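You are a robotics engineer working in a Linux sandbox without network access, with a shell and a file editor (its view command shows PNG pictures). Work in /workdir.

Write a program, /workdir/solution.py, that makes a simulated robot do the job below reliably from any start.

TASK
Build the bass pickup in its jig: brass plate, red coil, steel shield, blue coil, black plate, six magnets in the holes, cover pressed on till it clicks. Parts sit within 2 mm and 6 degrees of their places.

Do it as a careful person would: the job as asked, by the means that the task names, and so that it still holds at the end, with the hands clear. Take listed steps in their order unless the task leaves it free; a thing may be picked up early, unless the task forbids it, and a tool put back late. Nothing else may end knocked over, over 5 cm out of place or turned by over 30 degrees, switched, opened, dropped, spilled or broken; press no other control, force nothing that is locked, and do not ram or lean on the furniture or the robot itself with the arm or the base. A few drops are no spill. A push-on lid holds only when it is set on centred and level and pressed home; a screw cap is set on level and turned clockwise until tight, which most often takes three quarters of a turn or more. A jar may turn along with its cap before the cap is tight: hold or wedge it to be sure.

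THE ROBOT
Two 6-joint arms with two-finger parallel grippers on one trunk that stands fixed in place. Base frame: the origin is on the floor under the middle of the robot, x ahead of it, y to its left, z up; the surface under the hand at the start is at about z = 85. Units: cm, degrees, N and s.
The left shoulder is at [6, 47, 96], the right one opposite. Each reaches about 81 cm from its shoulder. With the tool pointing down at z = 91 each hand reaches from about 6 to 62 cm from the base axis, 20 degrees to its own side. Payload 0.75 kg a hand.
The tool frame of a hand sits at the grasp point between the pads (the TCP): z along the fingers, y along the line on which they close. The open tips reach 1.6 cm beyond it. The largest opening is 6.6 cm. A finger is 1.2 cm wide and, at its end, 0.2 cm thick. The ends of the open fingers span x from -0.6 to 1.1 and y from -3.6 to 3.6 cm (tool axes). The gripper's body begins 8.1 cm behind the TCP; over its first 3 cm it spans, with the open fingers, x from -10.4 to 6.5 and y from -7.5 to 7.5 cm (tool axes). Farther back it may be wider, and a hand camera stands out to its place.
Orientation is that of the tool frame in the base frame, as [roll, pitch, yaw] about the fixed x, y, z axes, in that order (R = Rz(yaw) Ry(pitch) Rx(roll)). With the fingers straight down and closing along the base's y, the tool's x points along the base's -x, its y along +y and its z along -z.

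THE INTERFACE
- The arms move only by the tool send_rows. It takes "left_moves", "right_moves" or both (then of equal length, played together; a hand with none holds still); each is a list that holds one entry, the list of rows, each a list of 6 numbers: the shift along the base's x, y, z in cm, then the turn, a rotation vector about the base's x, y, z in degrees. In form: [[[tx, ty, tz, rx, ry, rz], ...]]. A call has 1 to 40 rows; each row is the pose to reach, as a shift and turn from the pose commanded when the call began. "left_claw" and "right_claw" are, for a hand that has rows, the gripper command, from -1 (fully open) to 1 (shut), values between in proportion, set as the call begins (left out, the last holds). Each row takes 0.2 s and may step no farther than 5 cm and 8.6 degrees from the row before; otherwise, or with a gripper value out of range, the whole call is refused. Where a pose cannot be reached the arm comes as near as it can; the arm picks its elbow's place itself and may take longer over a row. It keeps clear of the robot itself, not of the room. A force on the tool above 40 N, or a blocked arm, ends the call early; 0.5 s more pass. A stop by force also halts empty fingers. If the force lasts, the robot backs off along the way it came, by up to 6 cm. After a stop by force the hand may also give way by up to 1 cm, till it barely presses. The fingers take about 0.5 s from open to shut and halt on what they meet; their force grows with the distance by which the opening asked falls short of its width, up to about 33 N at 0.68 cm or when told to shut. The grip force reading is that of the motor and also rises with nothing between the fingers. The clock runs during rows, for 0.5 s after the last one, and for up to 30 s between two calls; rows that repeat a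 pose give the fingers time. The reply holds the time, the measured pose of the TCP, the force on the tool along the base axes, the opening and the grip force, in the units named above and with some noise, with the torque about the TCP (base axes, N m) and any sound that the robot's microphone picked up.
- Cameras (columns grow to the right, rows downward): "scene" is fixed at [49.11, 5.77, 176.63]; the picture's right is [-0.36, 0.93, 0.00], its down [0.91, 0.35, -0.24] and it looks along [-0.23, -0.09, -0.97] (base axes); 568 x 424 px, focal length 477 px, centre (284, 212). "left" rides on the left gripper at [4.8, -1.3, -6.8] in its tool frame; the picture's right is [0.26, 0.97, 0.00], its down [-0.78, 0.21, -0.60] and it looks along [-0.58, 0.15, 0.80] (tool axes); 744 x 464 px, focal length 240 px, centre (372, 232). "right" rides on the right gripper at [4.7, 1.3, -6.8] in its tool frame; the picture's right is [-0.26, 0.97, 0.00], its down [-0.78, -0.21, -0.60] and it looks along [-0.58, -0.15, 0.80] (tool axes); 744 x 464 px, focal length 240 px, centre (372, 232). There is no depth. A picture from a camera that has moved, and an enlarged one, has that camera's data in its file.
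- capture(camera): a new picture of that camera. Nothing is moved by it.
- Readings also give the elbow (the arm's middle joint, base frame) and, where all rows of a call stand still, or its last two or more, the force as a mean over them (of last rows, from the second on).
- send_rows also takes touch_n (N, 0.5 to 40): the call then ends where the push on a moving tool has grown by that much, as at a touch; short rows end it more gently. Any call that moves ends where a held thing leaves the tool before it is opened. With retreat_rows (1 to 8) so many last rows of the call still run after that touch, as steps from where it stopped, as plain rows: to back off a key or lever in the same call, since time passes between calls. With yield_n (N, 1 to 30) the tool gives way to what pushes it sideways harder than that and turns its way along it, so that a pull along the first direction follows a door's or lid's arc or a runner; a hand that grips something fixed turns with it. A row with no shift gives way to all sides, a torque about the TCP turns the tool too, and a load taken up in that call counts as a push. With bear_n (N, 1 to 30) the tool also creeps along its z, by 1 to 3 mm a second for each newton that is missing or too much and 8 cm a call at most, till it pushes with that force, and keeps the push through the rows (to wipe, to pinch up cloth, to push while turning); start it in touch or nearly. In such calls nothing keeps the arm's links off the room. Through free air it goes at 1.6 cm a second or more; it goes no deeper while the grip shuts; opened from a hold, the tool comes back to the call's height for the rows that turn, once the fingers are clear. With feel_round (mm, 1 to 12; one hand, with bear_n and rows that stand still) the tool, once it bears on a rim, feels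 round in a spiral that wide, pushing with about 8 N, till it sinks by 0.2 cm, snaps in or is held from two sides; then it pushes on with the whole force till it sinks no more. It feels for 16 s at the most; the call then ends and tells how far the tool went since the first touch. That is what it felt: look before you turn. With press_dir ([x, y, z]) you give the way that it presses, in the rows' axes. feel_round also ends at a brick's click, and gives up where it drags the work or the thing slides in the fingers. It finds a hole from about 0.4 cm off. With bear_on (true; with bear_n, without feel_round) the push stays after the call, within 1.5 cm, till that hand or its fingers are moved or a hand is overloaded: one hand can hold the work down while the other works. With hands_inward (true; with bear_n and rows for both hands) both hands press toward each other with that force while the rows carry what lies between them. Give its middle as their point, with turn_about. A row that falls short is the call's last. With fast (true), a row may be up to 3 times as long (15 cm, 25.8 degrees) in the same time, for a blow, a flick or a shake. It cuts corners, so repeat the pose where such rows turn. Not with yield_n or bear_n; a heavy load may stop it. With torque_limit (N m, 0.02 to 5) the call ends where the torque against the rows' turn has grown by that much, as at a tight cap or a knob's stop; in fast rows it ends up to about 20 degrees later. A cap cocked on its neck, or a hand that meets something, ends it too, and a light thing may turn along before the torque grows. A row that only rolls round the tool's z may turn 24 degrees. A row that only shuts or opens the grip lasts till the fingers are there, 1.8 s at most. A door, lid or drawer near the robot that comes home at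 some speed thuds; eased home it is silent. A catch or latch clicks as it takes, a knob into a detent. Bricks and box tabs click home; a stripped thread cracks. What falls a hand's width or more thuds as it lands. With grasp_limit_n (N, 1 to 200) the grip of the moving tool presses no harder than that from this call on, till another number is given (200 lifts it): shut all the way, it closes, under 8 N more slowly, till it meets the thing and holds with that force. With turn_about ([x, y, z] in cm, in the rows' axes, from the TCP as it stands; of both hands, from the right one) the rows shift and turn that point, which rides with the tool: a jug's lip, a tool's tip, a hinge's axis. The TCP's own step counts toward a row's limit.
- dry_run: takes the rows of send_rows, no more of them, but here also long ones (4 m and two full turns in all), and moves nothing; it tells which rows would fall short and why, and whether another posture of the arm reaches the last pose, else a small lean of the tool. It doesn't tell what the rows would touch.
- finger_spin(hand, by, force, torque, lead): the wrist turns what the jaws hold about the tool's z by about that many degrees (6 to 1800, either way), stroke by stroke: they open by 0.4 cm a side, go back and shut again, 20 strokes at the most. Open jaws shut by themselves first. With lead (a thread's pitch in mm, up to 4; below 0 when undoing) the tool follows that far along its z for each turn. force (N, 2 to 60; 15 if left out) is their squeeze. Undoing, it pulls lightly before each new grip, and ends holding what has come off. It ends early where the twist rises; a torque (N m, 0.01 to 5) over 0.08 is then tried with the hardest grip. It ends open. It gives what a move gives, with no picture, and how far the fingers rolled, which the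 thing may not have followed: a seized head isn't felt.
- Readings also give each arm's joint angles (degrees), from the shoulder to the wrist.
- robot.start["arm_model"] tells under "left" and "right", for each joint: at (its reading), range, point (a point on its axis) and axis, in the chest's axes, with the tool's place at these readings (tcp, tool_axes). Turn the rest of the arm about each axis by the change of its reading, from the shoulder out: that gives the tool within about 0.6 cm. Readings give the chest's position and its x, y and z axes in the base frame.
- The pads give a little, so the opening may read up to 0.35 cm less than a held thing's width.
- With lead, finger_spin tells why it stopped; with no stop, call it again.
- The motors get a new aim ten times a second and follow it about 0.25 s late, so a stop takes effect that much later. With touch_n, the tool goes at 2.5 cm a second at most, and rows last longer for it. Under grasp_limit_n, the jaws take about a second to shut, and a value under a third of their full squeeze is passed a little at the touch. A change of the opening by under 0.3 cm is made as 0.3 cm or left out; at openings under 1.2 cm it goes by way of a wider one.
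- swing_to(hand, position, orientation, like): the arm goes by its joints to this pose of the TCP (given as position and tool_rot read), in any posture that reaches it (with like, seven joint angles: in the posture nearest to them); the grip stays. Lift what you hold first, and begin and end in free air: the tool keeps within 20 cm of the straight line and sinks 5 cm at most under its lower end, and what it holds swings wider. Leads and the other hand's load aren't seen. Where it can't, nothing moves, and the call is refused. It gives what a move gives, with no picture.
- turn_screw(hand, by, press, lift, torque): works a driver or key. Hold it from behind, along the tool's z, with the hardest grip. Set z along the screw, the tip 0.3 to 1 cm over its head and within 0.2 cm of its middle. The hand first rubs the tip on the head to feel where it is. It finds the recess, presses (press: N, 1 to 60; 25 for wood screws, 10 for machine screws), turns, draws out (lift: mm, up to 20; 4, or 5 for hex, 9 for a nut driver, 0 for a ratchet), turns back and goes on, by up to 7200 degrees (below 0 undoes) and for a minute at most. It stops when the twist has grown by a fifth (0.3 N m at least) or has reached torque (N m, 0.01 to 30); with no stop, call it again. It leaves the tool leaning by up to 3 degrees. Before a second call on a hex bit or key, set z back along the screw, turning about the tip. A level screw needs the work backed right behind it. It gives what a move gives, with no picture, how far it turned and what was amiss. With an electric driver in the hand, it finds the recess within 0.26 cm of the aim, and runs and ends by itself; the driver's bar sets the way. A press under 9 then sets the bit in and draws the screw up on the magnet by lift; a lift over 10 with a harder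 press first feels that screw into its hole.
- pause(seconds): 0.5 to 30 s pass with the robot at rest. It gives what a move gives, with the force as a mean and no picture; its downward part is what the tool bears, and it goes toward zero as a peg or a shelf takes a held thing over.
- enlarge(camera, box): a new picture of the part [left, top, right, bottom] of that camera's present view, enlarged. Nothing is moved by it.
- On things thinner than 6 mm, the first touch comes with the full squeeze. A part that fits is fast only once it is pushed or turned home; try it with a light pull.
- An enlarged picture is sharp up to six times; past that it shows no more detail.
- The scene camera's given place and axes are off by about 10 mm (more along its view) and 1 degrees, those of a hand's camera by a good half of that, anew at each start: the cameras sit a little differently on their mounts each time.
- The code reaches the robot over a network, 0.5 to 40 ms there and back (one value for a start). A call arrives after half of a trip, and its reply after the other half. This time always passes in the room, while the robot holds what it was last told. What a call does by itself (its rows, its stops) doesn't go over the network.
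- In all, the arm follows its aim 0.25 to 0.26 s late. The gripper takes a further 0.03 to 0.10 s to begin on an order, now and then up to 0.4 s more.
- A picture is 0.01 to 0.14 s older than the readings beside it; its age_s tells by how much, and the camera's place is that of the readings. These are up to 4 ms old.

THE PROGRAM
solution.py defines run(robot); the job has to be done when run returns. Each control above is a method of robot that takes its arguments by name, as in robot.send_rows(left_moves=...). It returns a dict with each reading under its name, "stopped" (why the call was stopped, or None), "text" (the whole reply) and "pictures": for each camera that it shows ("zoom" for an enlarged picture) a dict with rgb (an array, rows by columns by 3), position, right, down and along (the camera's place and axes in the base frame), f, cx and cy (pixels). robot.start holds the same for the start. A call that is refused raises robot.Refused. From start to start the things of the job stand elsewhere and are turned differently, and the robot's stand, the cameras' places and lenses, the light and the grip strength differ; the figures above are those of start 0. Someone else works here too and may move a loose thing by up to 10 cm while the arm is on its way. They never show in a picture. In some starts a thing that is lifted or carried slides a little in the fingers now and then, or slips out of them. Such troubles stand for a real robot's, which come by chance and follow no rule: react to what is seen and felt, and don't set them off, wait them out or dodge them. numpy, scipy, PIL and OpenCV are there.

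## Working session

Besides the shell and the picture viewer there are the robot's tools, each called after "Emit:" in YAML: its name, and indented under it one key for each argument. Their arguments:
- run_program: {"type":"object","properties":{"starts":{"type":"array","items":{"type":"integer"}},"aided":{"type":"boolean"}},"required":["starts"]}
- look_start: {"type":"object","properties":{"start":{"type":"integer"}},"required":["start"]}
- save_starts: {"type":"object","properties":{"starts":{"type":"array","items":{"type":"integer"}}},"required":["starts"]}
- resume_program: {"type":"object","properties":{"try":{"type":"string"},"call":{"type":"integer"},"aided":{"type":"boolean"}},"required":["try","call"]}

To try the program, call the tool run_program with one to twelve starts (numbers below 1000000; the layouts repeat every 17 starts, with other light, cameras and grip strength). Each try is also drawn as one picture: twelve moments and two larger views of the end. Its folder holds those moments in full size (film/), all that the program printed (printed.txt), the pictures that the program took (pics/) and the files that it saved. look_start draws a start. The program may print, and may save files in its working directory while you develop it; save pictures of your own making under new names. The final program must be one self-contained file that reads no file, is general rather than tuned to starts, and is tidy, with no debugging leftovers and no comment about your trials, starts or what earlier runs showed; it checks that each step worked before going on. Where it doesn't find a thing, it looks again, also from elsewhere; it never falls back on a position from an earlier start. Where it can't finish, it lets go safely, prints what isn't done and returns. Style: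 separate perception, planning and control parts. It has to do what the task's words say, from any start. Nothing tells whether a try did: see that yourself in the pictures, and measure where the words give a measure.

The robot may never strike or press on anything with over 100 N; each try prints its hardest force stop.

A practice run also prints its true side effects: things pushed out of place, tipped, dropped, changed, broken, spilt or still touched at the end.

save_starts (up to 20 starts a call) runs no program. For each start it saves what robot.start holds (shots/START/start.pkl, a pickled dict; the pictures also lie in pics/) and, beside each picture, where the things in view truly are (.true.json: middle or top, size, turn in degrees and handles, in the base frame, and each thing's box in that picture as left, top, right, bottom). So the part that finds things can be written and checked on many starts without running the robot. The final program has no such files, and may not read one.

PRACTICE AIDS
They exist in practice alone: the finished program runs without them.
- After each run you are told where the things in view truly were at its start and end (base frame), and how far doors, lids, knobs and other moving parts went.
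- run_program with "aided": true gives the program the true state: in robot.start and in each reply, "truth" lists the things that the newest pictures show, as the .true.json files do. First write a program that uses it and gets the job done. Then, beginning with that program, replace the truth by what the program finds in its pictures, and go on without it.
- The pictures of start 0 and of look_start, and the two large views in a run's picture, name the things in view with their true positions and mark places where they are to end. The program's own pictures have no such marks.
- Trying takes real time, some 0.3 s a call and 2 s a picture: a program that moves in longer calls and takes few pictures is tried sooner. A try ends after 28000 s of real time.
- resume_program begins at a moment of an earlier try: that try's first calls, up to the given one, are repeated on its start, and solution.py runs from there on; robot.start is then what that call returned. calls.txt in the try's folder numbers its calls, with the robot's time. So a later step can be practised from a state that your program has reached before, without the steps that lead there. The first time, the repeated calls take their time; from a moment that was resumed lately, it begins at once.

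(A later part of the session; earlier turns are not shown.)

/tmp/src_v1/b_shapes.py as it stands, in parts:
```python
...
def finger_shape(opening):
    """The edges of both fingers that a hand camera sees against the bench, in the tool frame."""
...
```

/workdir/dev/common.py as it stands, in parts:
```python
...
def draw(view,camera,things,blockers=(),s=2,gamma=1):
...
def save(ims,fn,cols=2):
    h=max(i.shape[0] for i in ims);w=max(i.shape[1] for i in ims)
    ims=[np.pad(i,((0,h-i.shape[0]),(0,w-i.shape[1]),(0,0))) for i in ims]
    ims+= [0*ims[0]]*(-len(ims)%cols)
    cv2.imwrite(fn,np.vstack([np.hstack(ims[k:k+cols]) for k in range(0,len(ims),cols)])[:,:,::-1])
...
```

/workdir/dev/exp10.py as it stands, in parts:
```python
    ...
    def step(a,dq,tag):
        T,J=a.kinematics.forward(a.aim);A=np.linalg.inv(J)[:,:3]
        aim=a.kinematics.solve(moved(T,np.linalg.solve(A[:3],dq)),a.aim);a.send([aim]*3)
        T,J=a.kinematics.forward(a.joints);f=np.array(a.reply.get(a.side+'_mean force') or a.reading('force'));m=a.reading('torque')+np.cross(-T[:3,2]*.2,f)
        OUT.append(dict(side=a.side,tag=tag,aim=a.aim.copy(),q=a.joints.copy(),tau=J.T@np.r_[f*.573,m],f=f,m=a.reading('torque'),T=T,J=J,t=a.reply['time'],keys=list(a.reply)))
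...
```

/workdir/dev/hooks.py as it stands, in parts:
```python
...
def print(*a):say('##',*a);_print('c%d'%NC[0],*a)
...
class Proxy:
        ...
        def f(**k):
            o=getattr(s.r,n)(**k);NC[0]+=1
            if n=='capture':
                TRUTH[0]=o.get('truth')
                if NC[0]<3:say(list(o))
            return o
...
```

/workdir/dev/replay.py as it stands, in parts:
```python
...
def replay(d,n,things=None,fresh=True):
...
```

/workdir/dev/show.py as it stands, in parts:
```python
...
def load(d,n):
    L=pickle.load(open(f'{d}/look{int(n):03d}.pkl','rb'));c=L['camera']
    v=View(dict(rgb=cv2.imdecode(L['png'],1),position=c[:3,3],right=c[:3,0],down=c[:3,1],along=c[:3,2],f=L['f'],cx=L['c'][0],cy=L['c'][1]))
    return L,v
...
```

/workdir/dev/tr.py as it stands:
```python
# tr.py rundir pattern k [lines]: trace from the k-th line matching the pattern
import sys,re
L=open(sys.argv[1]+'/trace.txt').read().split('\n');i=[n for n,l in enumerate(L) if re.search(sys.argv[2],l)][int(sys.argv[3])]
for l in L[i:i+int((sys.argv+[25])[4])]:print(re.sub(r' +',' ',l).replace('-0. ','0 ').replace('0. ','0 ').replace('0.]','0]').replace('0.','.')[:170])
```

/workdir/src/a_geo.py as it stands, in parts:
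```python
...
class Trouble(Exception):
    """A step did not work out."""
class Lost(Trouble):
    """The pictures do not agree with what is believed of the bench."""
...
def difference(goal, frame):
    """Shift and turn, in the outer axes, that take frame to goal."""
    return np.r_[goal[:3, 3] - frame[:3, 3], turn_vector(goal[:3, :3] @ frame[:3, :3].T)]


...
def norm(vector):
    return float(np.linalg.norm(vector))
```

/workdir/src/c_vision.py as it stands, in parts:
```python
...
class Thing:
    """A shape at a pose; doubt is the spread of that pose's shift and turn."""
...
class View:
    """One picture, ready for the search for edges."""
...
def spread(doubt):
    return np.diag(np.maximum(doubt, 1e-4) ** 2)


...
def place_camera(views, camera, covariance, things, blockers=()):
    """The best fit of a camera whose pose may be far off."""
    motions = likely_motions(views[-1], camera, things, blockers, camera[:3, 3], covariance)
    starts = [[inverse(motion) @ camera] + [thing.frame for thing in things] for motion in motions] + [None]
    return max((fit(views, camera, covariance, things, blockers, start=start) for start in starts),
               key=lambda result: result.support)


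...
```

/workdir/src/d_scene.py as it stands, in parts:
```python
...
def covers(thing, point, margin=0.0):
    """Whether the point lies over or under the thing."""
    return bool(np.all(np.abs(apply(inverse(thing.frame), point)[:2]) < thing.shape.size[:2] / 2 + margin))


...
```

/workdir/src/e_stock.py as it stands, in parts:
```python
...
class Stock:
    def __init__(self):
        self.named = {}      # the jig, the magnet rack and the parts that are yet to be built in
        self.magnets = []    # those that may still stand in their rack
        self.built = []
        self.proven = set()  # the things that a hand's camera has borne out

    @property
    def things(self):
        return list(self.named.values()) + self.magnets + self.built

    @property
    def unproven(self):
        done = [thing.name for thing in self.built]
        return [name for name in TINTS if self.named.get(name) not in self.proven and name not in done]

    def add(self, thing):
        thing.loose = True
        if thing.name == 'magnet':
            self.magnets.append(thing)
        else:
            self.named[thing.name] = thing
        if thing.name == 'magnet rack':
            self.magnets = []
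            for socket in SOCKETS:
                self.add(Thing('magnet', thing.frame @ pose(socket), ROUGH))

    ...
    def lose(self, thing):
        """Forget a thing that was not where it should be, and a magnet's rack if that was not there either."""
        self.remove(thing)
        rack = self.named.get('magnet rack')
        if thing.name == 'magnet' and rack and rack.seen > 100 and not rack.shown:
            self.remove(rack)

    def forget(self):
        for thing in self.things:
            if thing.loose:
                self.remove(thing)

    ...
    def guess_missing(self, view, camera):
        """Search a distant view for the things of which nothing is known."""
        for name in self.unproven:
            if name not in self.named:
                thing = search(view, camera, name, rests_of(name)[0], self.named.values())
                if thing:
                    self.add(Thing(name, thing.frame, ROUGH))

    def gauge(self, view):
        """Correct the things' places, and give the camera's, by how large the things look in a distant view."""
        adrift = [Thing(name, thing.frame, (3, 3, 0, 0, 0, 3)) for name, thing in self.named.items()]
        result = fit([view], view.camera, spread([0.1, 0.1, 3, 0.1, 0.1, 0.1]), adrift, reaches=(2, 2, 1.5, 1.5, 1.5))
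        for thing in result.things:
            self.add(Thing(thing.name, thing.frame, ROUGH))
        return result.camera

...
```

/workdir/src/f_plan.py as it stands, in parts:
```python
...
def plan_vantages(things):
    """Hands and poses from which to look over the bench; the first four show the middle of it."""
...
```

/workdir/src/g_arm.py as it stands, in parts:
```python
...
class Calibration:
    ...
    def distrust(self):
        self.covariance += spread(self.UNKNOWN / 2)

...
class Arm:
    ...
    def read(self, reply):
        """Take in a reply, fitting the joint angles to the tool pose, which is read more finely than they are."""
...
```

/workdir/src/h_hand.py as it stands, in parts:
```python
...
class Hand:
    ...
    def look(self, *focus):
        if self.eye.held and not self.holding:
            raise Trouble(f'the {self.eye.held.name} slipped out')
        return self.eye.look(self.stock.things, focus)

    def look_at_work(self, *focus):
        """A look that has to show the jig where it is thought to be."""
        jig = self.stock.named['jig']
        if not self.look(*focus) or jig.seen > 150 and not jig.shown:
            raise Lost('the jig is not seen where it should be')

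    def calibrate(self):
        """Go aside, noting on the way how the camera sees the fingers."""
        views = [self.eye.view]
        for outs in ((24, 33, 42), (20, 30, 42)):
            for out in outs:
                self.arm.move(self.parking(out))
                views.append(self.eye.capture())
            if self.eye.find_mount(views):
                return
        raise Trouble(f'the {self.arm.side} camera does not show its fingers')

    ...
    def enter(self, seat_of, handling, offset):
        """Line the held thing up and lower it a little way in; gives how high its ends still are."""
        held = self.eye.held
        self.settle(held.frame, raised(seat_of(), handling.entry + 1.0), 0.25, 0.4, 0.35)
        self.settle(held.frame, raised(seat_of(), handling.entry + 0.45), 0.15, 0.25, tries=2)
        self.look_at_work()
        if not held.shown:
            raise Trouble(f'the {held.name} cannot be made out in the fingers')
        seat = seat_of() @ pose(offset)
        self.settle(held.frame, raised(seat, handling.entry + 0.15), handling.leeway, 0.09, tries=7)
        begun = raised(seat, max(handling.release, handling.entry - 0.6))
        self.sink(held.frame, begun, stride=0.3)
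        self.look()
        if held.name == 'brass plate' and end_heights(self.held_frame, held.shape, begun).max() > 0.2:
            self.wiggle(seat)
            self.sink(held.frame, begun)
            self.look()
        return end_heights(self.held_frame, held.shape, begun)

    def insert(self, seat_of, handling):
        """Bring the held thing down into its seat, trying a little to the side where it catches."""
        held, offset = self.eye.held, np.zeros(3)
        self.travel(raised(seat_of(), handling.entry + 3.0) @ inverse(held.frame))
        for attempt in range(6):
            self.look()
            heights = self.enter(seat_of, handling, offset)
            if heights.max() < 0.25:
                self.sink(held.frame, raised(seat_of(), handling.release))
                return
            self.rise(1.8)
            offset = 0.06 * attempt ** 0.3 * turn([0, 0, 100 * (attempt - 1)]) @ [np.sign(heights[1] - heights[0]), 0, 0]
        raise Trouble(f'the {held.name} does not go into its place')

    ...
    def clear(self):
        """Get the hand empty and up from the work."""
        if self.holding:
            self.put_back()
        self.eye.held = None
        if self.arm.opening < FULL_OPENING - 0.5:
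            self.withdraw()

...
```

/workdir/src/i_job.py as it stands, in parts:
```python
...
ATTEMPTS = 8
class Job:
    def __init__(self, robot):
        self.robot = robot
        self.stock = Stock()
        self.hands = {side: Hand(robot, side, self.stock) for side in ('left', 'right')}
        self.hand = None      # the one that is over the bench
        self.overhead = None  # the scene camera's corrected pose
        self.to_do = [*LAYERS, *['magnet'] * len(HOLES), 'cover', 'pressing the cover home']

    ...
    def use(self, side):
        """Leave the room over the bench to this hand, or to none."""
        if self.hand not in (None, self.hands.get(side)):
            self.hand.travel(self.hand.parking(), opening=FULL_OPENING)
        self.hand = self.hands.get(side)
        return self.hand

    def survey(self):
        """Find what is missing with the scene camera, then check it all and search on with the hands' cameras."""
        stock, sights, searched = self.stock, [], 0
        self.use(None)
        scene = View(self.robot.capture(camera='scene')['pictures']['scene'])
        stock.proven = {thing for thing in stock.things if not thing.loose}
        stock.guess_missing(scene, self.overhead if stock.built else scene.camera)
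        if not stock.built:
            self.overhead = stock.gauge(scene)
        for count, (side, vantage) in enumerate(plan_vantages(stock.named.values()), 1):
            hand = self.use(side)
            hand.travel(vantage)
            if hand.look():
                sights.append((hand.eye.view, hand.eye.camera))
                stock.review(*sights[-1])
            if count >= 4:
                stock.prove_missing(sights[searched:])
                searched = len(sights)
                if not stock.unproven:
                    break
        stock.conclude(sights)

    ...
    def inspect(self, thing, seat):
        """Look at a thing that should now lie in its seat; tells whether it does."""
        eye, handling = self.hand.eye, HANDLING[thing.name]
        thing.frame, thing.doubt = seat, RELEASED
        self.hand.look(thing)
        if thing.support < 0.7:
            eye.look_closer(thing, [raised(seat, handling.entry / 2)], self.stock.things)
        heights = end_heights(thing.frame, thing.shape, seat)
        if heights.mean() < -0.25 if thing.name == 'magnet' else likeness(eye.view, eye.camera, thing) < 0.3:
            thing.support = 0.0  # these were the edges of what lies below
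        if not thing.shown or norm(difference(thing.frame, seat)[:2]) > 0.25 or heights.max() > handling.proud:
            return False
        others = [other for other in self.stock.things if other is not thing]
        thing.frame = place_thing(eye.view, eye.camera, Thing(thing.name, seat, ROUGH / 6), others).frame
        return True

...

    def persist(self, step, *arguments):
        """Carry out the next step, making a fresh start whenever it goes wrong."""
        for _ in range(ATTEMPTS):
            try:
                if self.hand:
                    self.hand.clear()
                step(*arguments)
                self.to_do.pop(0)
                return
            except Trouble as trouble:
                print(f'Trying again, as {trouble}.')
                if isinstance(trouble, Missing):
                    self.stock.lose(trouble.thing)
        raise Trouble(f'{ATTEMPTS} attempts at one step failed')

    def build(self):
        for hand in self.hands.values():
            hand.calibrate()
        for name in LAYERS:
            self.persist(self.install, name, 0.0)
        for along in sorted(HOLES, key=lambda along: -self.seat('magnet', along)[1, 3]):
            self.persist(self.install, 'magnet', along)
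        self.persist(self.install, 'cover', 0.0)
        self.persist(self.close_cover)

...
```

```bash
cd /workdir && python - <<'E'
p='src/e_stock.py';s=open(p).read()
s=s.replace('''    def forget(self):
        for thing in self.things:
            if thing.loose:
''','''    def forget(self):
        for thing in self.things:
            if thing.loose and not covers(self.named['jig'], thing.frame[:3, 3]):
''')
s=s.replace('''    def add(self, thing):''','''    @property
    def jig_astray(self):
        """Whether the latest look should have shown the jig, and did not."""
        return self.named['jig'].seen > 150 and not self.named['jig'].shown

    def add(self, thing):''')
open(p,'w').write(s)
p='src/h_hand.py';s=open(p).read()
a=s.index('    def look_at_work');b=s.index('    def calibrate')
s=s[:a]+s[b:]
s=s.replace('''        self.look_at_work()
''','''        if not self.look() or self.stock.jig_astray:
            raise Lost('the jig is not seen where it should be')
''')
s=s.replace("raise Trouble(f'the {held.name} does not go into its place')","raise Lost(f'the {held.name} does not go into its place')")
open(p,'w').write(s)
p='src/i_job.py';s=open(p).read()
s=s.replace('''        if not thing.shown or norm(difference(thing.frame, seat)[:2]) > 0.25 or heights.max() > handling.proud:
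            return False
''','''        aside = norm(difference(thing.frame, seat)[:2])
        if self.stock.jig_astray or not thing.shown or aside > 0.25 or heights.max() > handling.proud:
            return False
''')
a=s.index('    def persist');b=s.index('    def build(')
s=s[:a]+'''    def recover(self, trouble):
        """Empty the hand, and drop the beliefs that the trouble has put in doubt."""
        if self.hand:
            self.hand.clear()
        if isinstance(trouble, Missing):
            self.stock.lose(trouble.thing)
        if isinstance(trouble, Lost):
            self.use(None)
            self.stock.forget()
            for hand in self.hands.values():
                hand.arm.calibration.distrust()

    def persist(self, step, *arguments):
        """Carry out the next step, making a fresh start whenever it goes wrong."""
        last_trouble = None
        for _ in range(ATTEMPTS):
            try:
                self.recover(last_trouble)
                step(*arguments)
                self.to_do.pop(0)
                return
            except Trouble as trouble:
                print(f'Trying again, as {trouble}.')
                last_trouble = trouble
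        raise Trouble(f'{ATTEMPTS} attempts at one step failed')

'''+s[b:]
s=s.replace('''        if not stock.built:
            self.overhead = stock.gauge(scene)
        for count, (side, vantage) in enumerate(plan_vantages(stock.named.values()), 1):''','''        if first:
            self.overhead = stock.gauge(scene)
            self.vantages = plan_vantages(stock.named.values())
        for count, (side, vantage) in enumerate(self.vantages, 1):''')
s=s.replace('''        stock.guess_missing(scene, self.overhead if stock.built else scene.camera)''','''        first = 'jig' not in stock.named
        stock.guess_missing(scene, scene.camera if first else self.overhead)''')
s=s.replace('''        self.to_do = [''','''        self.vantages = []
        self.to_do = [''')
open(p,'w').write(s)
p='dev/hooks.py';s=open(p).read()
open(p,'w').write(s)
E
dev/build.sh dev/hooks.py && python dev/t20.py runs/018_start40 && python dev/replay.py runs/018_start36 11 14
```

```text
1728 solution.py
start40 n 4 miss ['brass plate'] ['brass plate'] [] 19s scale 1.002 yaw -0.4 shift (-0.4 1.1) res mag(0.01 0.04) cov(0.04 0.01) blu(-0.04 0.01) red(-0.01 -0.02) bla(0.01 -0.02) ste(0.03 -0.01) bra(-0.04 -0.01) [] ['', '', '', '']
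11 True 0.6s mag:77/94 red:1572/87 bla:495/93 ste:390/97
12 True 0.6s red:1887/88 bla:500/86 ste:322/97
13 True 0.5s jig:340/93 cov:77/97 bla:882/96
14 True 0.5s jig:462/94 cov:72/97 bla:982/96 bra:153/83
```

Emit:
run_program:
  starts: [46,47,48,49,50,51,52,53]
  aided: true

```text
start 46: the program ran to its end; ended at 12 s after 12 calls; force stops 0; side effects: none; picture: runs/019_start46/film.png
truly, at the start (base frame, cm): brass plate middle [42.1, 8.4, 87.7], turned -1.0 degrees; red coil middle [41.9, -4.4, 86.8], turned -1.0 degrees; steel shield middle [41.8, -10.6, 86.4], turned -1.0 degrees; blue coil middle [42.1, 14.8, 86.8], turned -1.0 degrees; black plate middle [42.0, 1.8, 86.4], turned -1.0 degrees; pole magnet middle [25.3, -7.0, 86.9], turned -88.0 degrees; pole magnet middle [25.4, -11.0, 86.9], turned -88.0 degrees; pole magnet middle [25.6, -15.0, 86.9], turned -88.0 degrees; pole magnet middle [29.1, -6.9, 86.9], turned -88.0 degrees; pole magnet middle [29.2, -10.9, 86.9], turned -88.0 degrees; pole magnet middle [29.3, -14.9, 86.9], turned -88.0 degrees; pickup cover middle [42.2, 21.4, 87.6], turned -1.0 degrees; magnet rack middle [27.3, -10.9, 85.7], turned -88.0 degrees; pickup parts rack middle [42.0, 5.2, 85.6], turned -91.0 degrees; felt buffing block middle [58.0, -8.0, 86.5], turned -78.0 degrees; sanding block middle [58.0, 4.0, 86.5], turned -10.0 degrees
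truly, at the end (base frame, cm): brass plate middle [42.1, 8.4, 87.7], turned -1.0 degrees; red coil middle [41.9, -4.4, 86.8], turned -1.0 degrees; steel shield middle [41.8, -10.6, 86.4], turned -1.0 degrees; blue coil middle [42.1, 14.8, 86.8], turned -1.0 degrees; black plate middle [42.0, 1.8, 86.4], turned -1.0 degrees; pole magnet middle [25.3, -7.0, 86.9], turned -88.0 degrees; pole magnet middle [25.4, -11.0, 86.9], turned -88.0 degrees; pole magnet middle [25.6, -15.0, 86.9], turned -88.0 degrees; pole magnet middle [29.1, -6.9, 86.9], turned -88.0 degrees; pole magnet middle [29.2, -10.9, 86.9], turned -88.0 degrees; pole magnet middle [29.3, -14.9, 86.9], turned -88.0 degrees; pickup cover middle [42.2, 21.4, 87.6], turned -1.0 degrees; magnet rack middle [27.3, -10.9, 85.7], turned -88.0 degrees; pickup parts rack middle [42.0, 5.2, 85.6], turned -91.0 degrees; felt buffing block middle [58.0, -8.0, 86.5], turned -78.0 degrees; sanding block middle [58.0, 4.0, 86.5], turned -10.0 degrees
c12 Giving up, as the left camera does not show its fingers. Not done: brass plate, red coil, steel shield, blue coil, black plate, magnet, magnet, magnet, magnet, magnet, magnet, cover, pressing the cover home.

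start 47: the program ran to its end; ended at 506 s after 391 calls; force stops 0; side effects: none; picture: runs/019_start47/film.png
truly, at the start (base frame, cm): brass plate middle [48.3, 1.6, 87.7], turned 0.0 degrees; red coil middle [48.2, -11.2, 86.8], turned 0.0 degrees; steel shield middle [48.2, -17.4, 86.4], turned 0.0 degrees; blue coil middle [48.3, 8.0, 86.8], turned 0.0 degrees; black plate middle [48.3, -5.0, 86.4], turned 0.0 degrees; pole magnet middle [33.1, -18.0, 86.9], turned -104.0 degrees; pole magnet middle [32.1, -21.9, 86.9], turned -104.0 degrees; pole magnet middle [31.1, -25.8, 86.9], turned -104.0 degrees; pole magnet middle [36.8, -19.0, 86.9], turned -104.0 degrees; pole magnet middle [35.8, -22.8, 86.9], turned -104.0 degrees; pole magnet middle [34.8, -26.7, 86.9], turned -104.0 degrees; pickup cover middle [48.3, 14.6, 87.6], turned 0.0 degrees; magnet rack middle [33.9, -22.4, 85.7], turned -104.0 degrees; pickup parts rack middle [48.3, -1.6, 85.6], turned -90.0 degrees; felt buffing block middle [63.0, -18.0, 86.5], turned -78.0 degrees; wax tin lid middle [65.0, -28.0, 87.9], turned -90.0 degrees
truly, at the end (base frame, cm): brass plate middle [34.6, -1.0, 87.8], turned -90.0 degrees; black plate middle [34.6, -1.0, 89.2], turned 90.0 degrees; pole magnet middle [34.6, 3.3, 88.3], turned -89.0 degrees; pole magnet middle [34.6, -0.1, 88.3], turned -85.0 degrees; pole magnet middle [34.6, -3.5, 88.3], turned -82.0 degrees; pole magnet middle [34.6, 1.6, 88.3], turned -82.0 degrees; pole magnet middle [34.6, -1.8, 88.3], turned -84.0 degrees; pole magnet middle [34.6, -5.2, 88.3], turned -82.0 degrees; pickup cover middle [34.6, -1.0, 88.3], turned -91.0 degrees; magnet rack middle [33.5, -22.8, 85.7], turned -103.0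 degrees
c388 The pickup is built.
 bra:o red:o ste:o blu:o bla:xo! mag:o mag:o mag:o mag:o mag:o mag:o cov:o

start 48: the program ran to its end; ended at 508 s after 399 calls; force stops 0; side effects: none; picture: runs/019_start48/film.png
truly, at the start (base frame, cm): brass plate middle [53.2, 5.2, 87.7], turned 0.0 degrees; red coil middle [53.2, -7.6, 86.8], turned 0.0 degrees; steel shield middle [53.2, -13.8, 86.4], turned 0.0 degrees; blue coil middle [53.2, 11.6, 86.8], turned 0.0 degrees; black plate middle [53.2, -1.4, 86.4], turned 0.0 degrees; pole magnet middle [37.4, -11.5, 86.9], turned -101.0 degrees; pole magnet middle [36.6, -15.5, 86.9], turned -101.0 degrees; pole magnet middle [35.8, -19.4, 86.9], turned -101.0 degrees; pole magnet middle [41.1, -12.3, 86.9], turned -101.0 degrees; pole magnet middle [40.4, -16.2, 86.9], turned -101.0 degrees; pole magnet middle [39.6, -20.1, 86.9], turned -101.0 degrees; pickup cover middle [53.2, 18.2, 87.6], turned 0.0 degrees; magnet rack middle [38.5, -15.8, 85.7], turned -101.0 degrees; pickup parts rack middle [53.2, 2.0, 85.6], turned -90.0 degrees
truly, at the end (base frame, cm): black plate middle [39.6, 4.0, 89.2], turned 90.0 degrees; pole magnet middle [39.6, 8.2, 88.3], turned -90.0 degrees; pole magnet middle [39.6, 4.8, 88.3], turned -80.0 degrees; pole magnet middle [39.6, 1.4, 88.3], turned -91.0 degrees; pole magnet middle [39.6, 6.5, 88.3], turned -93.0 degrees; pole magnet middle [39.7, 3.1, 88.3], turned -85.0 degrees; pole magnet middle [39.6, -0.3, 88.3], turned -85.0 degrees; pickup cover middle [39.6, 4.0, 88.3], turned -90.0 degrees; magnet rack middle [38.3, -15.9, 85.7], turned -101.0 degrees
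c396 The pickup is built.
 bra:o red:o ste:o blu:o bla:o mag:o mag:o mag:o mag:o mag:o mag:o cov:o

start 49: the program ran to its end; ended at 634 s after 516 calls; force stops 0; side effects: none; picture: runs/019_start49/film.png
truly, at the start (base frame, cm): brass plate middle [42.3, 12.4, 87.7], turned 1.0 degrees; red coil middle [42.6, -0.4, 86.8], turned 1.0 degrees; steel shield middle [42.8, -6.6, 86.4], turned 1.0 degrees; blue coil middle [42.1, 18.8, 86.8], turned 1.0 degrees; black plate middle [42.5, 5.8, 86.4], turned 1.0 degrees; pole magnet middle [26.1, -5.7, 86.9], turned -94.0 degrees; pole magnet middle [25.9, -9.7, 86.9], turned -94.0 degrees; pole magnet middle [25.6, -13.7, 86.9], turned -94.0 degrees; pole magnet middle [29.9, -6.0, 86.9], turned -94.0 degrees; pole magnet middle [29.7, -10.0, 86.9], turned -94.0 degrees; pole magnet middle [29.4, -14.0, 86.9], turned -94.0 degrees; pickup cover middle [42.0, 25.4, 87.6], turned 1.0 degrees; magnet rack middle [27.8, -9.9, 85.7], turned -94.0 degrees; pickup parts rack middle [42.4, 9.2, 85.6], turned -89.0 degrees; felt buffing block middle [58.0, -8.0, 86.5], turned -78.0 degrees; sanding block middle [58.0, 4.0, 86.5], turned -10.0 degrees
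truly, at the end (base frame, cm): brass plate middle [29.6, 9.0, 87.8], turned -90.0 degrees; black plate middle [29.6, 8.9, 89.2], turned -90.0 degrees; pole magnet middle [29.6, 13.2, 88.3], turned -73.0 degrees; pole magnet middle [29.6, 9.8, 88.3], turned -73.0 degrees; pole magnet middle [29.6, 6.4, 88.3], turned -85.0 degrees; pole magnet middle [29.6, 11.5, 88.3], turned -86.0 degrees; pole magnet middle [29.6, 8.1, 88.3], turned -88.0 degrees; pole magnet middle [29.6, 4.7, 88.3], turned -86.0 degrees; pickup cover middle [29.6, 9.0, 88.3], turned -90.0 degrees; magnet rack middle [27.6, -10.1, 85.7], turned -94.0 degrees; pickup parts rack middle [42.4, 9.2, 85.6], turned -88.0 degrees
c139 Trying again, as the red coil does not go into its place.
c513 The pickup is built.
 bra:o red:xxxxxx red:o ste:o blu:o bla:o mag:o mag:o mag:o mag:xo mag:o mag:o cov:o

start 50: the program ran to its end; ended at 644 s after 506 calls; force stops 0; side effects: none; picture: runs/019_start50/film.png
truly, at the start (base frame, cm): brass plate middle [47.9, 2.8, 87.7], turned 2.0 degrees; red coil middle [48.3, -10.0, 86.8], turned 2.0 degrees; steel shield middle [48.5, -16.2, 86.4], turned 2.0 degrees; blue coil middle [47.7, 9.2, 86.8], turned 2.0 degrees; black plate middle [48.1, -3.8, 86.4], turned 2.0 degrees; pole magnet middle [32.5, -11.4, 86.9], turned -89.0 degrees; pole magnet middle [32.6, -15.4, 86.9], turned -89.0 degrees; pole magnet middle [32.7, -19.4, 86.9], turned -89.0 degrees; pole magnet middle [36.3, -11.3, 86.9], turned -89.0 degrees; pole magnet middle [36.4, -15.3, 86.9], turned -89.0 degrees; pole magnet middle [36.5, -19.3, 86.9], turned -89.0 degrees; pickup cover middle [47.5, 15.8, 87.6], turned 2.0 degrees; magnet rack middle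 [34.5, -15.3, 85.7], turned -89.0 degrees; pickup parts rack middle [48.0, -0.4, 85.6], turned -88.0 degrees; felt buffing block middle [63.0, -13.0, 86.5], turned -78.0 degrees; wax tin lid middle [65.0, -23.0, 87.9], turned -90.0 degrees
truly, at the end (base frame, cm): brass plate middle [34.6, 4.0, 87.8], turned -90.0 degrees; black plate middle [34.6, 4.0, 89.2], turned 90.0 degrees; pole magnet middle [34.7, 6.5, 88.3], turned -79.0 degrees; pole magnet middle [34.6, 3.1, 88.3], turned -78.0 degrees; pole magnet middle [34.6, -0.3, 88.3], turned -74.0 degrees; pole magnet middle [34.6, 8.2, 88.3], turned -77.0 degrees; pole magnet middle [34.6, 4.8, 88.3], turned -76.0 degrees; pole magnet middle [34.6, 1.4, 88.3], turned -72.0 degrees; pickup cover middle [34.6, 4.0, 88.3], turned -90.0 degrees; magnet rack middle [34.5, -15.4, 85.7], turned -89.0 degrees
c245 Trying again, as the black plate does not go into its place.
c275 Trying again, as the fingers do not get down beside the black plate.
c503 The pickup is built.
 bra:wxo red:o ste:o blu:o bla:xxxxxx bla:o mag:o mag:o mag:o mag:o mag:o mag:o cov:o

start 51: the program ran to its end; ended at 540 s after 438 calls; force stops 0; side effects: none; picture: runs/019_start51/film.png
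truly, at the start (base frame, cm): brass plate middle [48.1, 5.5, 87.7], turned 1.0 degrees; red coil middle [48.2, -7.3, 86.8], turned 1.0 degrees; steel shield middle [48.3, -13.5, 86.4], turned 1.0 degrees; blue coil middle [48.1, 11.9, 86.8], turned 1.0 degrees; black plate middle [48.2, -1.1, 86.4], turned 1.0 degrees; pole magnet middle [33.2, -12.6, 86.9], turned -90.0 degrees; pole magnet middle [33.2, -16.6, 86.9], turned -90.0 degrees; pole magnet middle [33.2, -20.6, 86.9], turned -90.0 degrees; pole magnet middle [37.0, -12.6, 86.9], turned -90.0 degrees; pole magnet middle [37.0, -16.6, 86.9], turned -90.0 degrees; pole magnet middle [37.0, -20.6, 86.9], turned -90.0 degrees; pickup cover middle [48.0, 18.5, 87.6], turned 1.0 degrees; magnet rack middle [35.1, -16.6, 85.7], turned -90.0 degrees; pickup parts rack middle [48.1, 2.3, 85.6], turned -89.0 degrees; felt buffing block middle [63.0, -13.0, 86.5], turned -78.0 degrees; sanding block middle [63.0, -1.0, 86.5], turned -10.0 degrees
truly, at the end (base frame, cm): brass plate middle [34.6, 4.0, 87.8], turned -90.0 degrees; black plate middle [34.6, 4.0, 89.2], turned 90.0 degrees; pole magnet middle [34.6, 8.2, 88.3], turned -83.0 degrees; pole magnet middle [34.6, 4.8, 88.3], turned -79.0 degrees; pole magnet middle [34.6, 1.4, 88.3], turned -81.0 degrees; pole magnet middle [34.6, 6.5, 88.3], turned -76.0 degrees; pole magnet middle [34.6, 3.1, 88.3], turned -70.0 degrees; pole magnet middle [34.6, -0.3, 88.3], turned -76.0 degrees; pickup cover middle [34.6, 4.0, 88.3], turned -90.0 degrees; magnet rack middle [34.9, -16.8, 85.7], turned -91.0 degrees
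c435 The pickup is built.
 bra:wxo red:o ste:o blu:o bla:o mag:o mag:xo mag:o mag:o mag:o mag:o cov:o

start 52: the program ran to its end; ended at 698 s after 541 calls; force stops 0; side effects: none; picture: runs/019_start52/film.png
truly, at the start (base frame, cm): brass plate middle [47.8, 1.3, 87.7], turned -2.0 degrees; red coil middle [47.4, -11.5, 86.8], turned -2.0 degrees; steel shield middle [47.1, -17.7, 86.4], turned -2.0 degrees; blue coil middle [48.1, 7.7, 86.8], turned -2.0 degrees; black plate middle [47.6, -5.3, 86.4], turned -2.0 degrees; pole magnet middle [31.3, -19.0, 86.9], turned -80.0 degrees; pole magnet middle [31.9, -23.0, 86.9], turned -80.0 degrees; pole magnet middle [32.6, -26.9, 86.9], turned -80.0 degrees; pole magnet middle [35.0, -18.4, 86.9], turned -80.0 degrees; pole magnet middle [35.7, -22.3, 86.9], turned -80.0 degrees; pole magnet middle [36.3, -26.3, 86.9], turned -80.0 degrees; pickup cover middle [48.3, 14.3, 87.6], turned -2.0 degrees; magnet rack middle [33.8, -22.7, 85.7], turned -80.0 degrees; wax tin lid middle [65.0, -33.0, 87.9], turned -90.0 degrees; wax tin middle [65.0, -33.0, 86.4], turned -90.0 degrees; felt buffing block middle [63.0, -23.0, 86.5], turned -78.0 degrees
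truly, at the end (base frame, cm): brass plate middle [34.6, -6.0, 87.8], turned -90.0 degrees; black plate middle [34.6, -6.0, 89.2], turned 90.0 degrees; pole magnet middle [34.6, -3.4, 88.3], turned -74.0 degrees; pole magnet middle [34.6, -6.8, 88.3], turned -67.0 degrees; pole magnet middle [34.6, -10.2, 88.3], turned -65.0 degrees; pole magnet middle [34.6, -1.7, 88.3], turned -68.0 degrees; pole magnet middle [34.6, -5.1, 88.3], turned -63.0 degrees; pole magnet middle [34.6, -8.5, 88.3], turned -58.0 degrees; pickup cover middle [34.6, -6.0, 88.3], turned -90.0 degrees; magnet rack middle [33.5, -22.9, 85.7], turned -80.0 degrees; wax tin lid middle [65.0, -33.0, 87.9], turned -90.0 degrees
c151 Trying again, as the brass plate does not go into its place.
c538 The pickup is built.
 bra:wxwxwxwxwxwx bra:o red:xo ste:o blu:o bla:o mag:o mag:o mag:o mag:o mag:o mag:o cov:o

start 53: the program ran to its end; ended at 979 s after 739 calls; force stops 0; side effects: none; picture: runs/019_start53/film.png
truly, at the start (base frame, cm): brass plate middle [41.7, 6.0, 87.7], turned 0.0 degrees; red coil middle [41.7, -6.8, 86.8], turned 0.0 degrees; steel shield middle [41.7, -13.0, 86.4], turned 0.0 degrees; blue coil middle [41.6, 12.4, 86.8], turned 0.0 degrees; black plate middle [41.7, -0.6, 86.4], turned 0.0 degrees; pole magnet middle [26.6, -9.2, 86.9], turned -93.0 degrees; pole magnet middle [26.4, -13.2, 86.9], turned -93.0 degrees; pole magnet middle [26.2, -17.2, 86.9], turned -93.0 degrees; pole magnet middle [30.4, -9.4, 86.9], turned -93.0 degrees; pole magnet middle [30.2, -13.4, 86.9], turned -93.0 degrees; pole magnet middle [30.0, -17.4, 86.9], turned -93.0 degrees; pickup cover middle [41.6, 19.0, 87.6], turned 0.0 degrees; magnet rack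 middle [28.3, -13.3, 85.7], turned -93.0 degrees; pickup parts rack middle [41.7, 2.8, 85.6], turned -90.0 degrees; sanding block middle [58.0, -1.0, 86.5], turned -10.0 degrees; felt buffing block middle [58.0, -13.0, 86.5], turned -78.0 degrees
truly, at the end (base frame, cm): black plate middle [29.6, 3.9, 89.2], turned 90.0 degrees; pole magnet middle [29.6, 8.2, 88.3], turned -93.0 degrees; pole magnet middle [29.7, 4.8, 88.3], turned -86.0 degrees; pole magnet middle [29.7, 1.4, 88.3], turned -82.0 degrees; pole magnet middle [29.6, 6.5, 88.3], turned -83.0 degrees; pole magnet middle [29.7, 3.1, 88.3], turned -81.0 degrees; pole magnet middle [29.6, -0.3, 88.3], turned -76.0 degrees; pickup cover middle [29.6, 4.0, 88.3], turned -90.0 degrees; magnet rack middle [28.0, -13.7, 85.7], turned -92.0 degrees; wax tin lid middle [60.0, -23.0, 87.9], turned -90.0 degrees; wax tin middle [60.0, -23.0, 86.4], turned -90.0 degrees; felt buffing block middle [58.0, -13.0, 86.5], turned -78.0 degrees
c148 Trying again, as the brass plate does not go into its place.
c318 Trying again, as the brass plate does not go into its place.
c457 Trying again, as the left hand was stopped: stopped in row 6 (left hand): the held thing left the tool; the commanded pose is now the measured one.
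c736 The pickup is built.
 bra:wxwxwxwxwxwx bra:wxwxwxwxwxwx bra:o red:xo ste:o blu:o bla:o mag:o mag:o mag:o mag:o mag:o mag:o cov:o
```

```bash
cd /workdir && ls runs/019_start46/pics | grep png | tr '\n' ' '; cat > dev/t22.py <<'E'
exec(open('dev/replay.py').read().split("if __name__")[0])
from PIL import Image
def pic(f):
    J=json.load(open(f[:-3]+'json'));J['rgb']=np.array(Image.open(f).convert('RGB'));return View(J)
def fviews(d,side):
    return [pic(f) for f in sorted(glob.glob(d+'/pics/*_%s.png'%side)) if int(f.split('/')[-1][:3])<(15 if '46' in d[-2:] else 13)]
if __name__=='__main__' and len(sys.argv)>1:
    d=sys.argv[1];views=fviews(d,'left');e=eyes['left']
    fingers=[Thing('fingers',np.eye(4),shape=finger_shape(6.6))]
    for first in range(len(views)):
        r=place_camera(views[first:]+views[:first],e.mount,spread(np.full(6,.5)),fingers);print(first,r.seen,r.support,difference(r.camera,e.mount))
        if first==0 or r.support>best.support:best=r
    save([draw(v,best.camera,best.things,s=1) for v in views[:4]],'dev/a.png',2)
E
python dev/t22.py runs/019_start46
```

```text
000_left.png 000_right.png 000_scene.png 002_left.png 004_left.png 006_left.png 009_left.png 011_left.png 013_left.png 0 2747.5 0.6525883465542527 [-0.52 -0.02  0.93  0.15  0.06  0.94]
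1 2747.5 0.6525883465542528 [-0.52 -0.02  0.93  0.15  0.06  0.94]
2 2747.5 0.6525883465542524 [-0.52 -0.02  0.93  0.15  0.06  0.94]
3 2747.5 0.6525883465542529 [-0.52 -0.02  0.93  0.15  0.06  0.94]
4 2747.5 0.6525883465542529 [-0.52 -0.02  0.93  0.15  0.06  0.94]
5 2747.5 0.6525883465542526 [-0.52 -0.02  0.93  0.15  0.06  0.94]
6 2747.5 0.6525883465542528 [-0.52 -0.02  0.93  0.15  0.06  0.94]
```

View /workdir/dev/a.png

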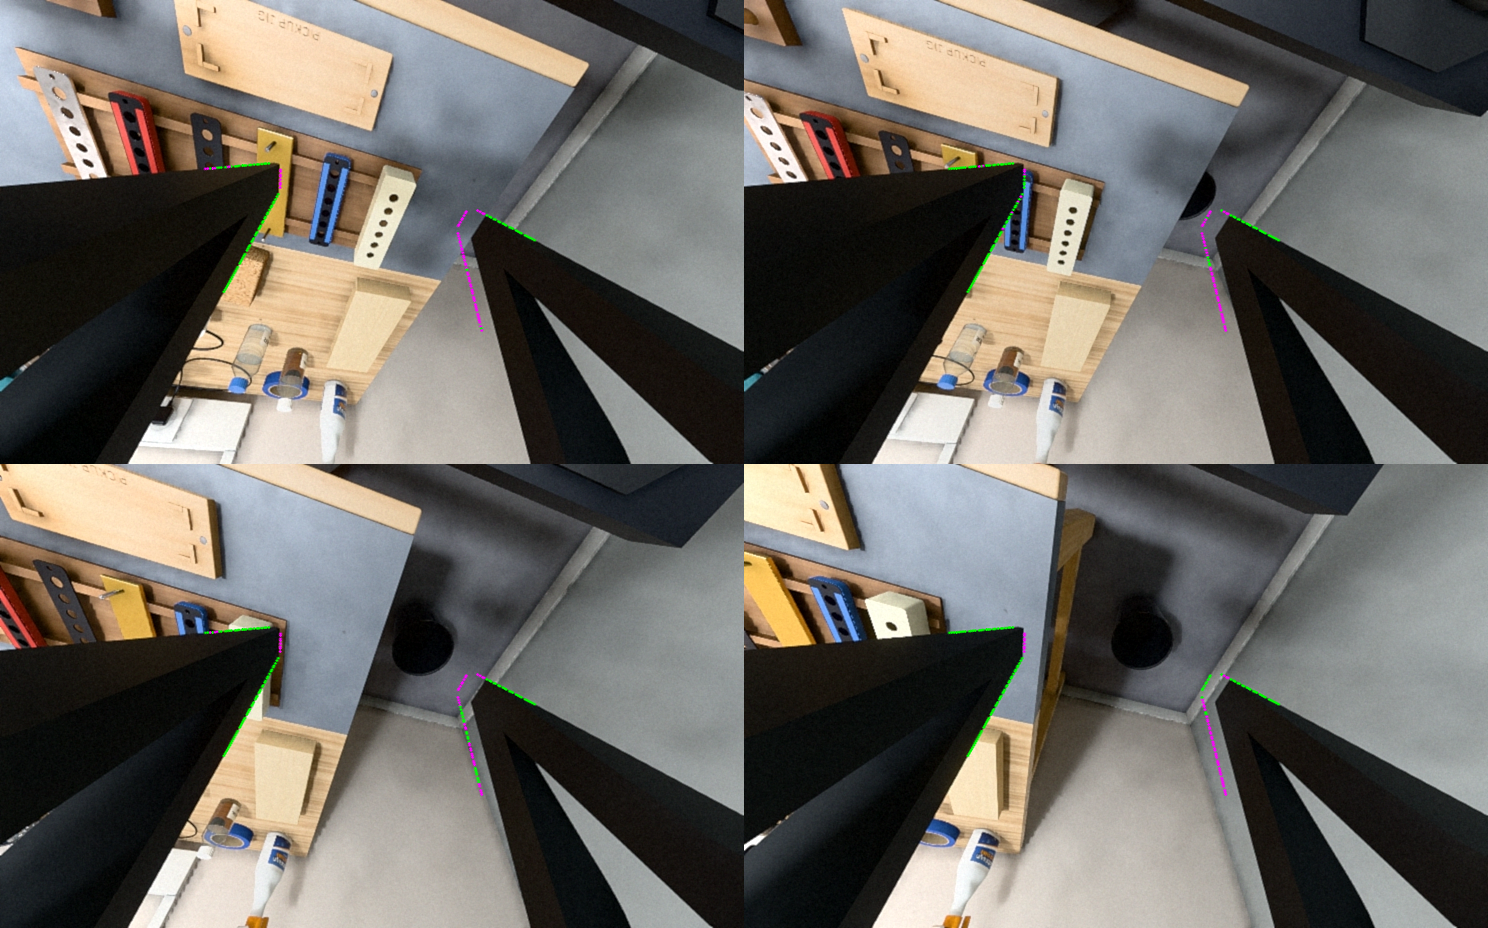

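```bash
cd /workdir && cat > dev/t23.py <<'E'
exec(open('dev/t22.py').read().split("if __name__=='__main__' and len(sys.argv)>1")[0])
fingers=[Thing('fingers',np.eye(4),shape=finger_shape(6.6))]
for d in sys.argv[1:]:
  for side in ('left','right'):
    views=fviews(d,side)[:4];e=eyes[side]
    out=[]
    for sd in (.5,.8):
        t0=time.time();rs=[place_camera(views[f:]+views[:f],e.mount,spread([sd]*3+[.5]*3),fingers) for f in range(len(views))];r=max(rs,key=lambda r:r.support)
        out.append('%s %.1fs'%(np.array([x.support for x in rs]),time.time()-t0))
    print(d[-2:],side[0],*out,difference(r.camera,e.mount))
E
python dev/t23.py runs/019_start* runs/018_start4*
```

```text
46 l [0.65 0.65 0.65 0.66] 0.4s [0.98 0.98 0.98 0.98] 0.9s [-0.8  -0.32  1.77 -0.03 -0.25 -0.32]
46 r [0.89] 0.1s [0.89] 0.2s [-0.74  0.18 -0.05 -0.03 -0.03 -0.07]
47 l [0.99 0.99 0.99 0.99] 0.5s [0.99 0.99 0.99 0.99] 0.9s [ 0.03 -0.03  0.33 -0.16  0.31 -0.11]
47 r [0.99 0.99 0.99] 0.2s [0.99 0.99 0.99] 0.4s [ 0.49 -0.04 -0.43 -0.17 -0.22  0.17]
48 l [0.96 0.96 0.96 0.96] 0.3s [0.96 0.96 0.96 0.97] 0.7s [ 0.   -0.35  0.12 -0.66 -0.05 -0.39]
48 r [0.8 0.8 0.8] 0.2s [0.99 0.99 0.99] 0.5s [-1.43 -0.31  0.77  0.65 -0.49 -0.53]
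49 l [0.99 0.99 0.99 0.99] 0.3s [0.99 0.99 0.99 0.99] 0.7s [ 0.12 -0.4   0.75 -0.26  0.08 -0.36]
49 r [0.99 0.99 0.99] 0.2s [0.82 0.82 0.99] 0.5s [-0.58 -1.13  0.45 -0.31 -0.32  0.92]
50 l [0.99 0.99 0.99 0.99] 0.3s [0.99 0.99 0.99 0.99] 0.7s [-0.23 -0.53  0.28  0.12  0.01 -0.48]
50 r [0.98 0.98 0.98] 0.2s [0.98 0.98 0.98] 0.4s [-0.86 -0.18  0.69 -0.05  0.01  0.57]
51 l [0.98 0.98 0.98 0.98] 0.3s [0.98 0.98 0.98 0.98] 0.7s [-0.15  0.09 -0.19  0.32 -0.28 -0.31]
51 r [0.99 0.99 0.99] 0.2s [0.98 0.98 0.98] 0.5s [-0.75  0.36  0.52 -0.25  0.07  0.34]
52 l [0.98 0.98 0.98 0.98] 0.3s [0.98 0.98 0.98 0.98] 0.7s [-0.25  0.2   0.45  0.07 -0.66 -0.1 ]
52 r [0.99 0.99 0.99] 0.2s [0.99 0.99 0.99] 0.5s [ 0.06 -0.19  0.63  0.52 -0.37  0.05]
53 l [0.95 0.95 0.95 0.95] 0.3s [0.95 0.95 0.95 0.95] 0.7s [-0.22  0.22  0.77 -0.06  0.27  0.12]
53 r [0.96 0.96 0.96] 0.2s [0.96 0.96 0.96] 0.5s [-0.22 -0.07  0.33 -0.09 -0.55  0.15]
40 l [0.97 0.97 0.97 0.97] 0.3s [0.97 0.97 0.97 0.97] 0.6s [-0.8   0.05  0.03  0.01 -0.4  -0.26]
40 r [0.99 0.99 0.99] 0.2s [0.99 0.99 0.99] 0.4s [-0.46 -0.21 -0.12  0.17 -0.32  0.61]
41 l [0.98 0.98 0.98 0.98] 0.3s [0.98 0.98 0.98 0.98] 0.7s [ 0.32 -0.54 -0.11  0.26 -0.08 -0.63]
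41 r [0.98 0.98 0.98] 0.2s [0.98 0.98 0.98] 0.5s [-0.55  0.29  0.44  0.07 -0.25 -0.18]
43 l [0.99 0.99 0.99 0.99] 0.3s [0.99 0.99 0.99 0.99] 0.8s [ 0.1   0.2   0.31  0.66 -0.06  0.03]
43 r [0.99 0.99 0.99] 0.2s [0.99 0.99 0.99] 0.5s [ 1.02  0.17 -0.69  0.19 -0.01  0.38]
45 l [0.98 0.98 0.98 0.98] 0.3s [0.98 0.98 0.98 0.98] 0.8s [-0.82  0.09  0.72 -0.17 -0.05 -0.14]
45 r [0.98 0.98 0.98] 0.2s [0.98 0.98 0.98] 0.5s [ 0.68 -0.17 -0.29 -0.23 -0.07  0.36]
```

```bash
cd /workdir && python dev/tr.py runs/019_start52 '== take' 0 46; python - <<'E'
import pickle
L=pickle.load(open('runs/019_start52/look009.pkl','rb'));print([t for t in L['truth'] if 'brass' in t['name']])
E
```

```text
== take brass plate left tilt 28 c23 t=41
 L5 c25 l ok=1 d=[-.02 .1 -.12 -.31 .08 -.3 ] bra:854/71 moved [-.02 .03 0 0 0 -.27]
 closer brass plate 854/71 [0 0 0 0 0 0]
 settle .25 n=1 [ .09 .04 .03 -.08 .2 -.25] 
 L6 c28 l ok=1 d=[-.02 -.06 0 .06 -.02 .05] bra:1064/70 moved [ .01 0 0 0 0 -.05]
 closer brass plate 1064/70 [0 0 0 0 0 0]
 settle .15 n=2 [-.02 .01 .12 -.52 .11 -.44] 
 sink n=0 [-.02 .01 .02 -.52 .11 -.44] 
 sink n=3 [ .03 -.02 .14 -.56 -.01 -.18] 
 shut: opening 3.34 force 3.4
== insert c35 t=60
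 L7 c37 l ok=1 d=[ .03 0 -.05 -.13 -.01 -.13] jig:271/86 held 1060/66 [-.01 0 .02 .36 .3 -.26]
 settle .25 n=1 [-.04 .12 -.32 .14 .08 .24] 
 settle .15 n=2 [0 -.03 .04 .63 .73 .55] 
 L8 c41 l ok=1 d=[-.02 0 0 .06 .14 -.04] jig:504/75 held 1062/67 [ .01 0 -.01 .01 .02 .03]
 settle .03 n=7 [-.04 0 .1 1.02 .68 .7 ] 
 sink n=2 [-.16 .07 -.33 1.8 1.43 .63] B
 L9 c51 l ok=1 d=[-.01 0 .02 -.02 .02 -.03] jig:514/71 held 1043/69 [ .02 -.01 .02 -.53 2.02 .34]
== wiggle c51 t=78
 sink n=2 [-.07 .02 -.23 .46 2. .18] B
 L10 c55 l ok=1 d=[-.02 -.01 .01 -.05 .02 -.06] jig:496/73 held 1041/65 [ .04 .01 .04 -.19 1.29 .12]
=> enter [.1 .27] 
 L11 c57 l ok=1 d=[ .04 .01 -.02 .05 -.07 .05] jig:393/78 held 1039/63 [-.01 .01 .01 -.08 .02 -.02]
 settle .25 n=1 [ .03 .02 .33 -.34 -.11 .21] 
 settle .15 n=0 [ .03 .02 -.22 -.34 -.11 .21] 
 L12 c59 l ok=1 d=[ .01 -.01 0 -.01 .01 -.01] jig:492/71 held 1047/65 [ 0 0 0 -.05 .02 .02]
 settle .03 n=7 [-.06 -.01 .02 .64 .71 -.3 ] 
 sink n=4 [-.12 .15 -.26 2.4 1.59 -.98] B
 L13 c71 l ok=1 d=[-.05 -.01 .01 -.01 .11 -.11] jig:510/73 held 1021/66 [-.02 0 -.01 .06 .34 .02]
== wiggle c71 t=101
 sink n=2 [-.06 .08 -.33 2.68 2.04 -.79] B
 L14 c75 l ok=1 d=[0 0 .01 -.05 0 -.01] jig:504/76 held 1018/62 [ .02 -.01 .04 .63 .84 -.29]
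=> enter [.51 .07] 
 L15 c77 l ok=1 d=[ .05 0 .01 -.03 -.02 .08] jig:509/74 held 1018/67 [ 0 .01 0 -.04 -.02 -.02]
 settle .25 n=1 [-.04 .2 -.08 .13 .1 -.1 ] 
 settle .15 n=2 [ .04 -.07 .3 .54 .53 -.3 ] 
 L16 c81 l ok=1 d=[-.02 -.01 -.02 0 .04 -.05] jig:496/72 held 1033/71 [ .03 0 -.01 -.63 .26 .47]
 settle .03 n=3 [-.02 -.01 0 .46 1.37 -.07] 
 sink n=3 [-.07 .16 -.28 1.8 1.73 -.41] B
 L17 c88 l ok=1 d=[-.02 0 -.01 .01 .01 -.04] jig:506/77 held 1032/64 [-.01 0 0 -.01 -.01 .04]
== wiggle c88 t=120
 sink n=2 [-.12 .16 -.29 2.3 1.99 -.84] B
 L18 c92 l ok=1 d=[-.01 0 .01 -.03 .02 0 ] jig:509/78 held 1015/64 [-.01 0 -.01 .01 .25 0 ]
=> enter [.55 .07] 
 L19 c94 l ok=1 d=[ .03 .02 -.01 .02 -.05 .06] jig:504/76 held 1023/66 [ .01 0 .01 -.01 .06 0 ]
 settle .25 n=2 [ .08 .06 -.01 .24 .13 -.23] 
[{'name': 'brass plate', 'centre': [34.7, -6.1, 88.2], 'size': [13.2, 3.4, 2.9], 'yaw': -91.0, 'tilt': 2, 'foot_top_z': [86.6, 89.7]}]
```

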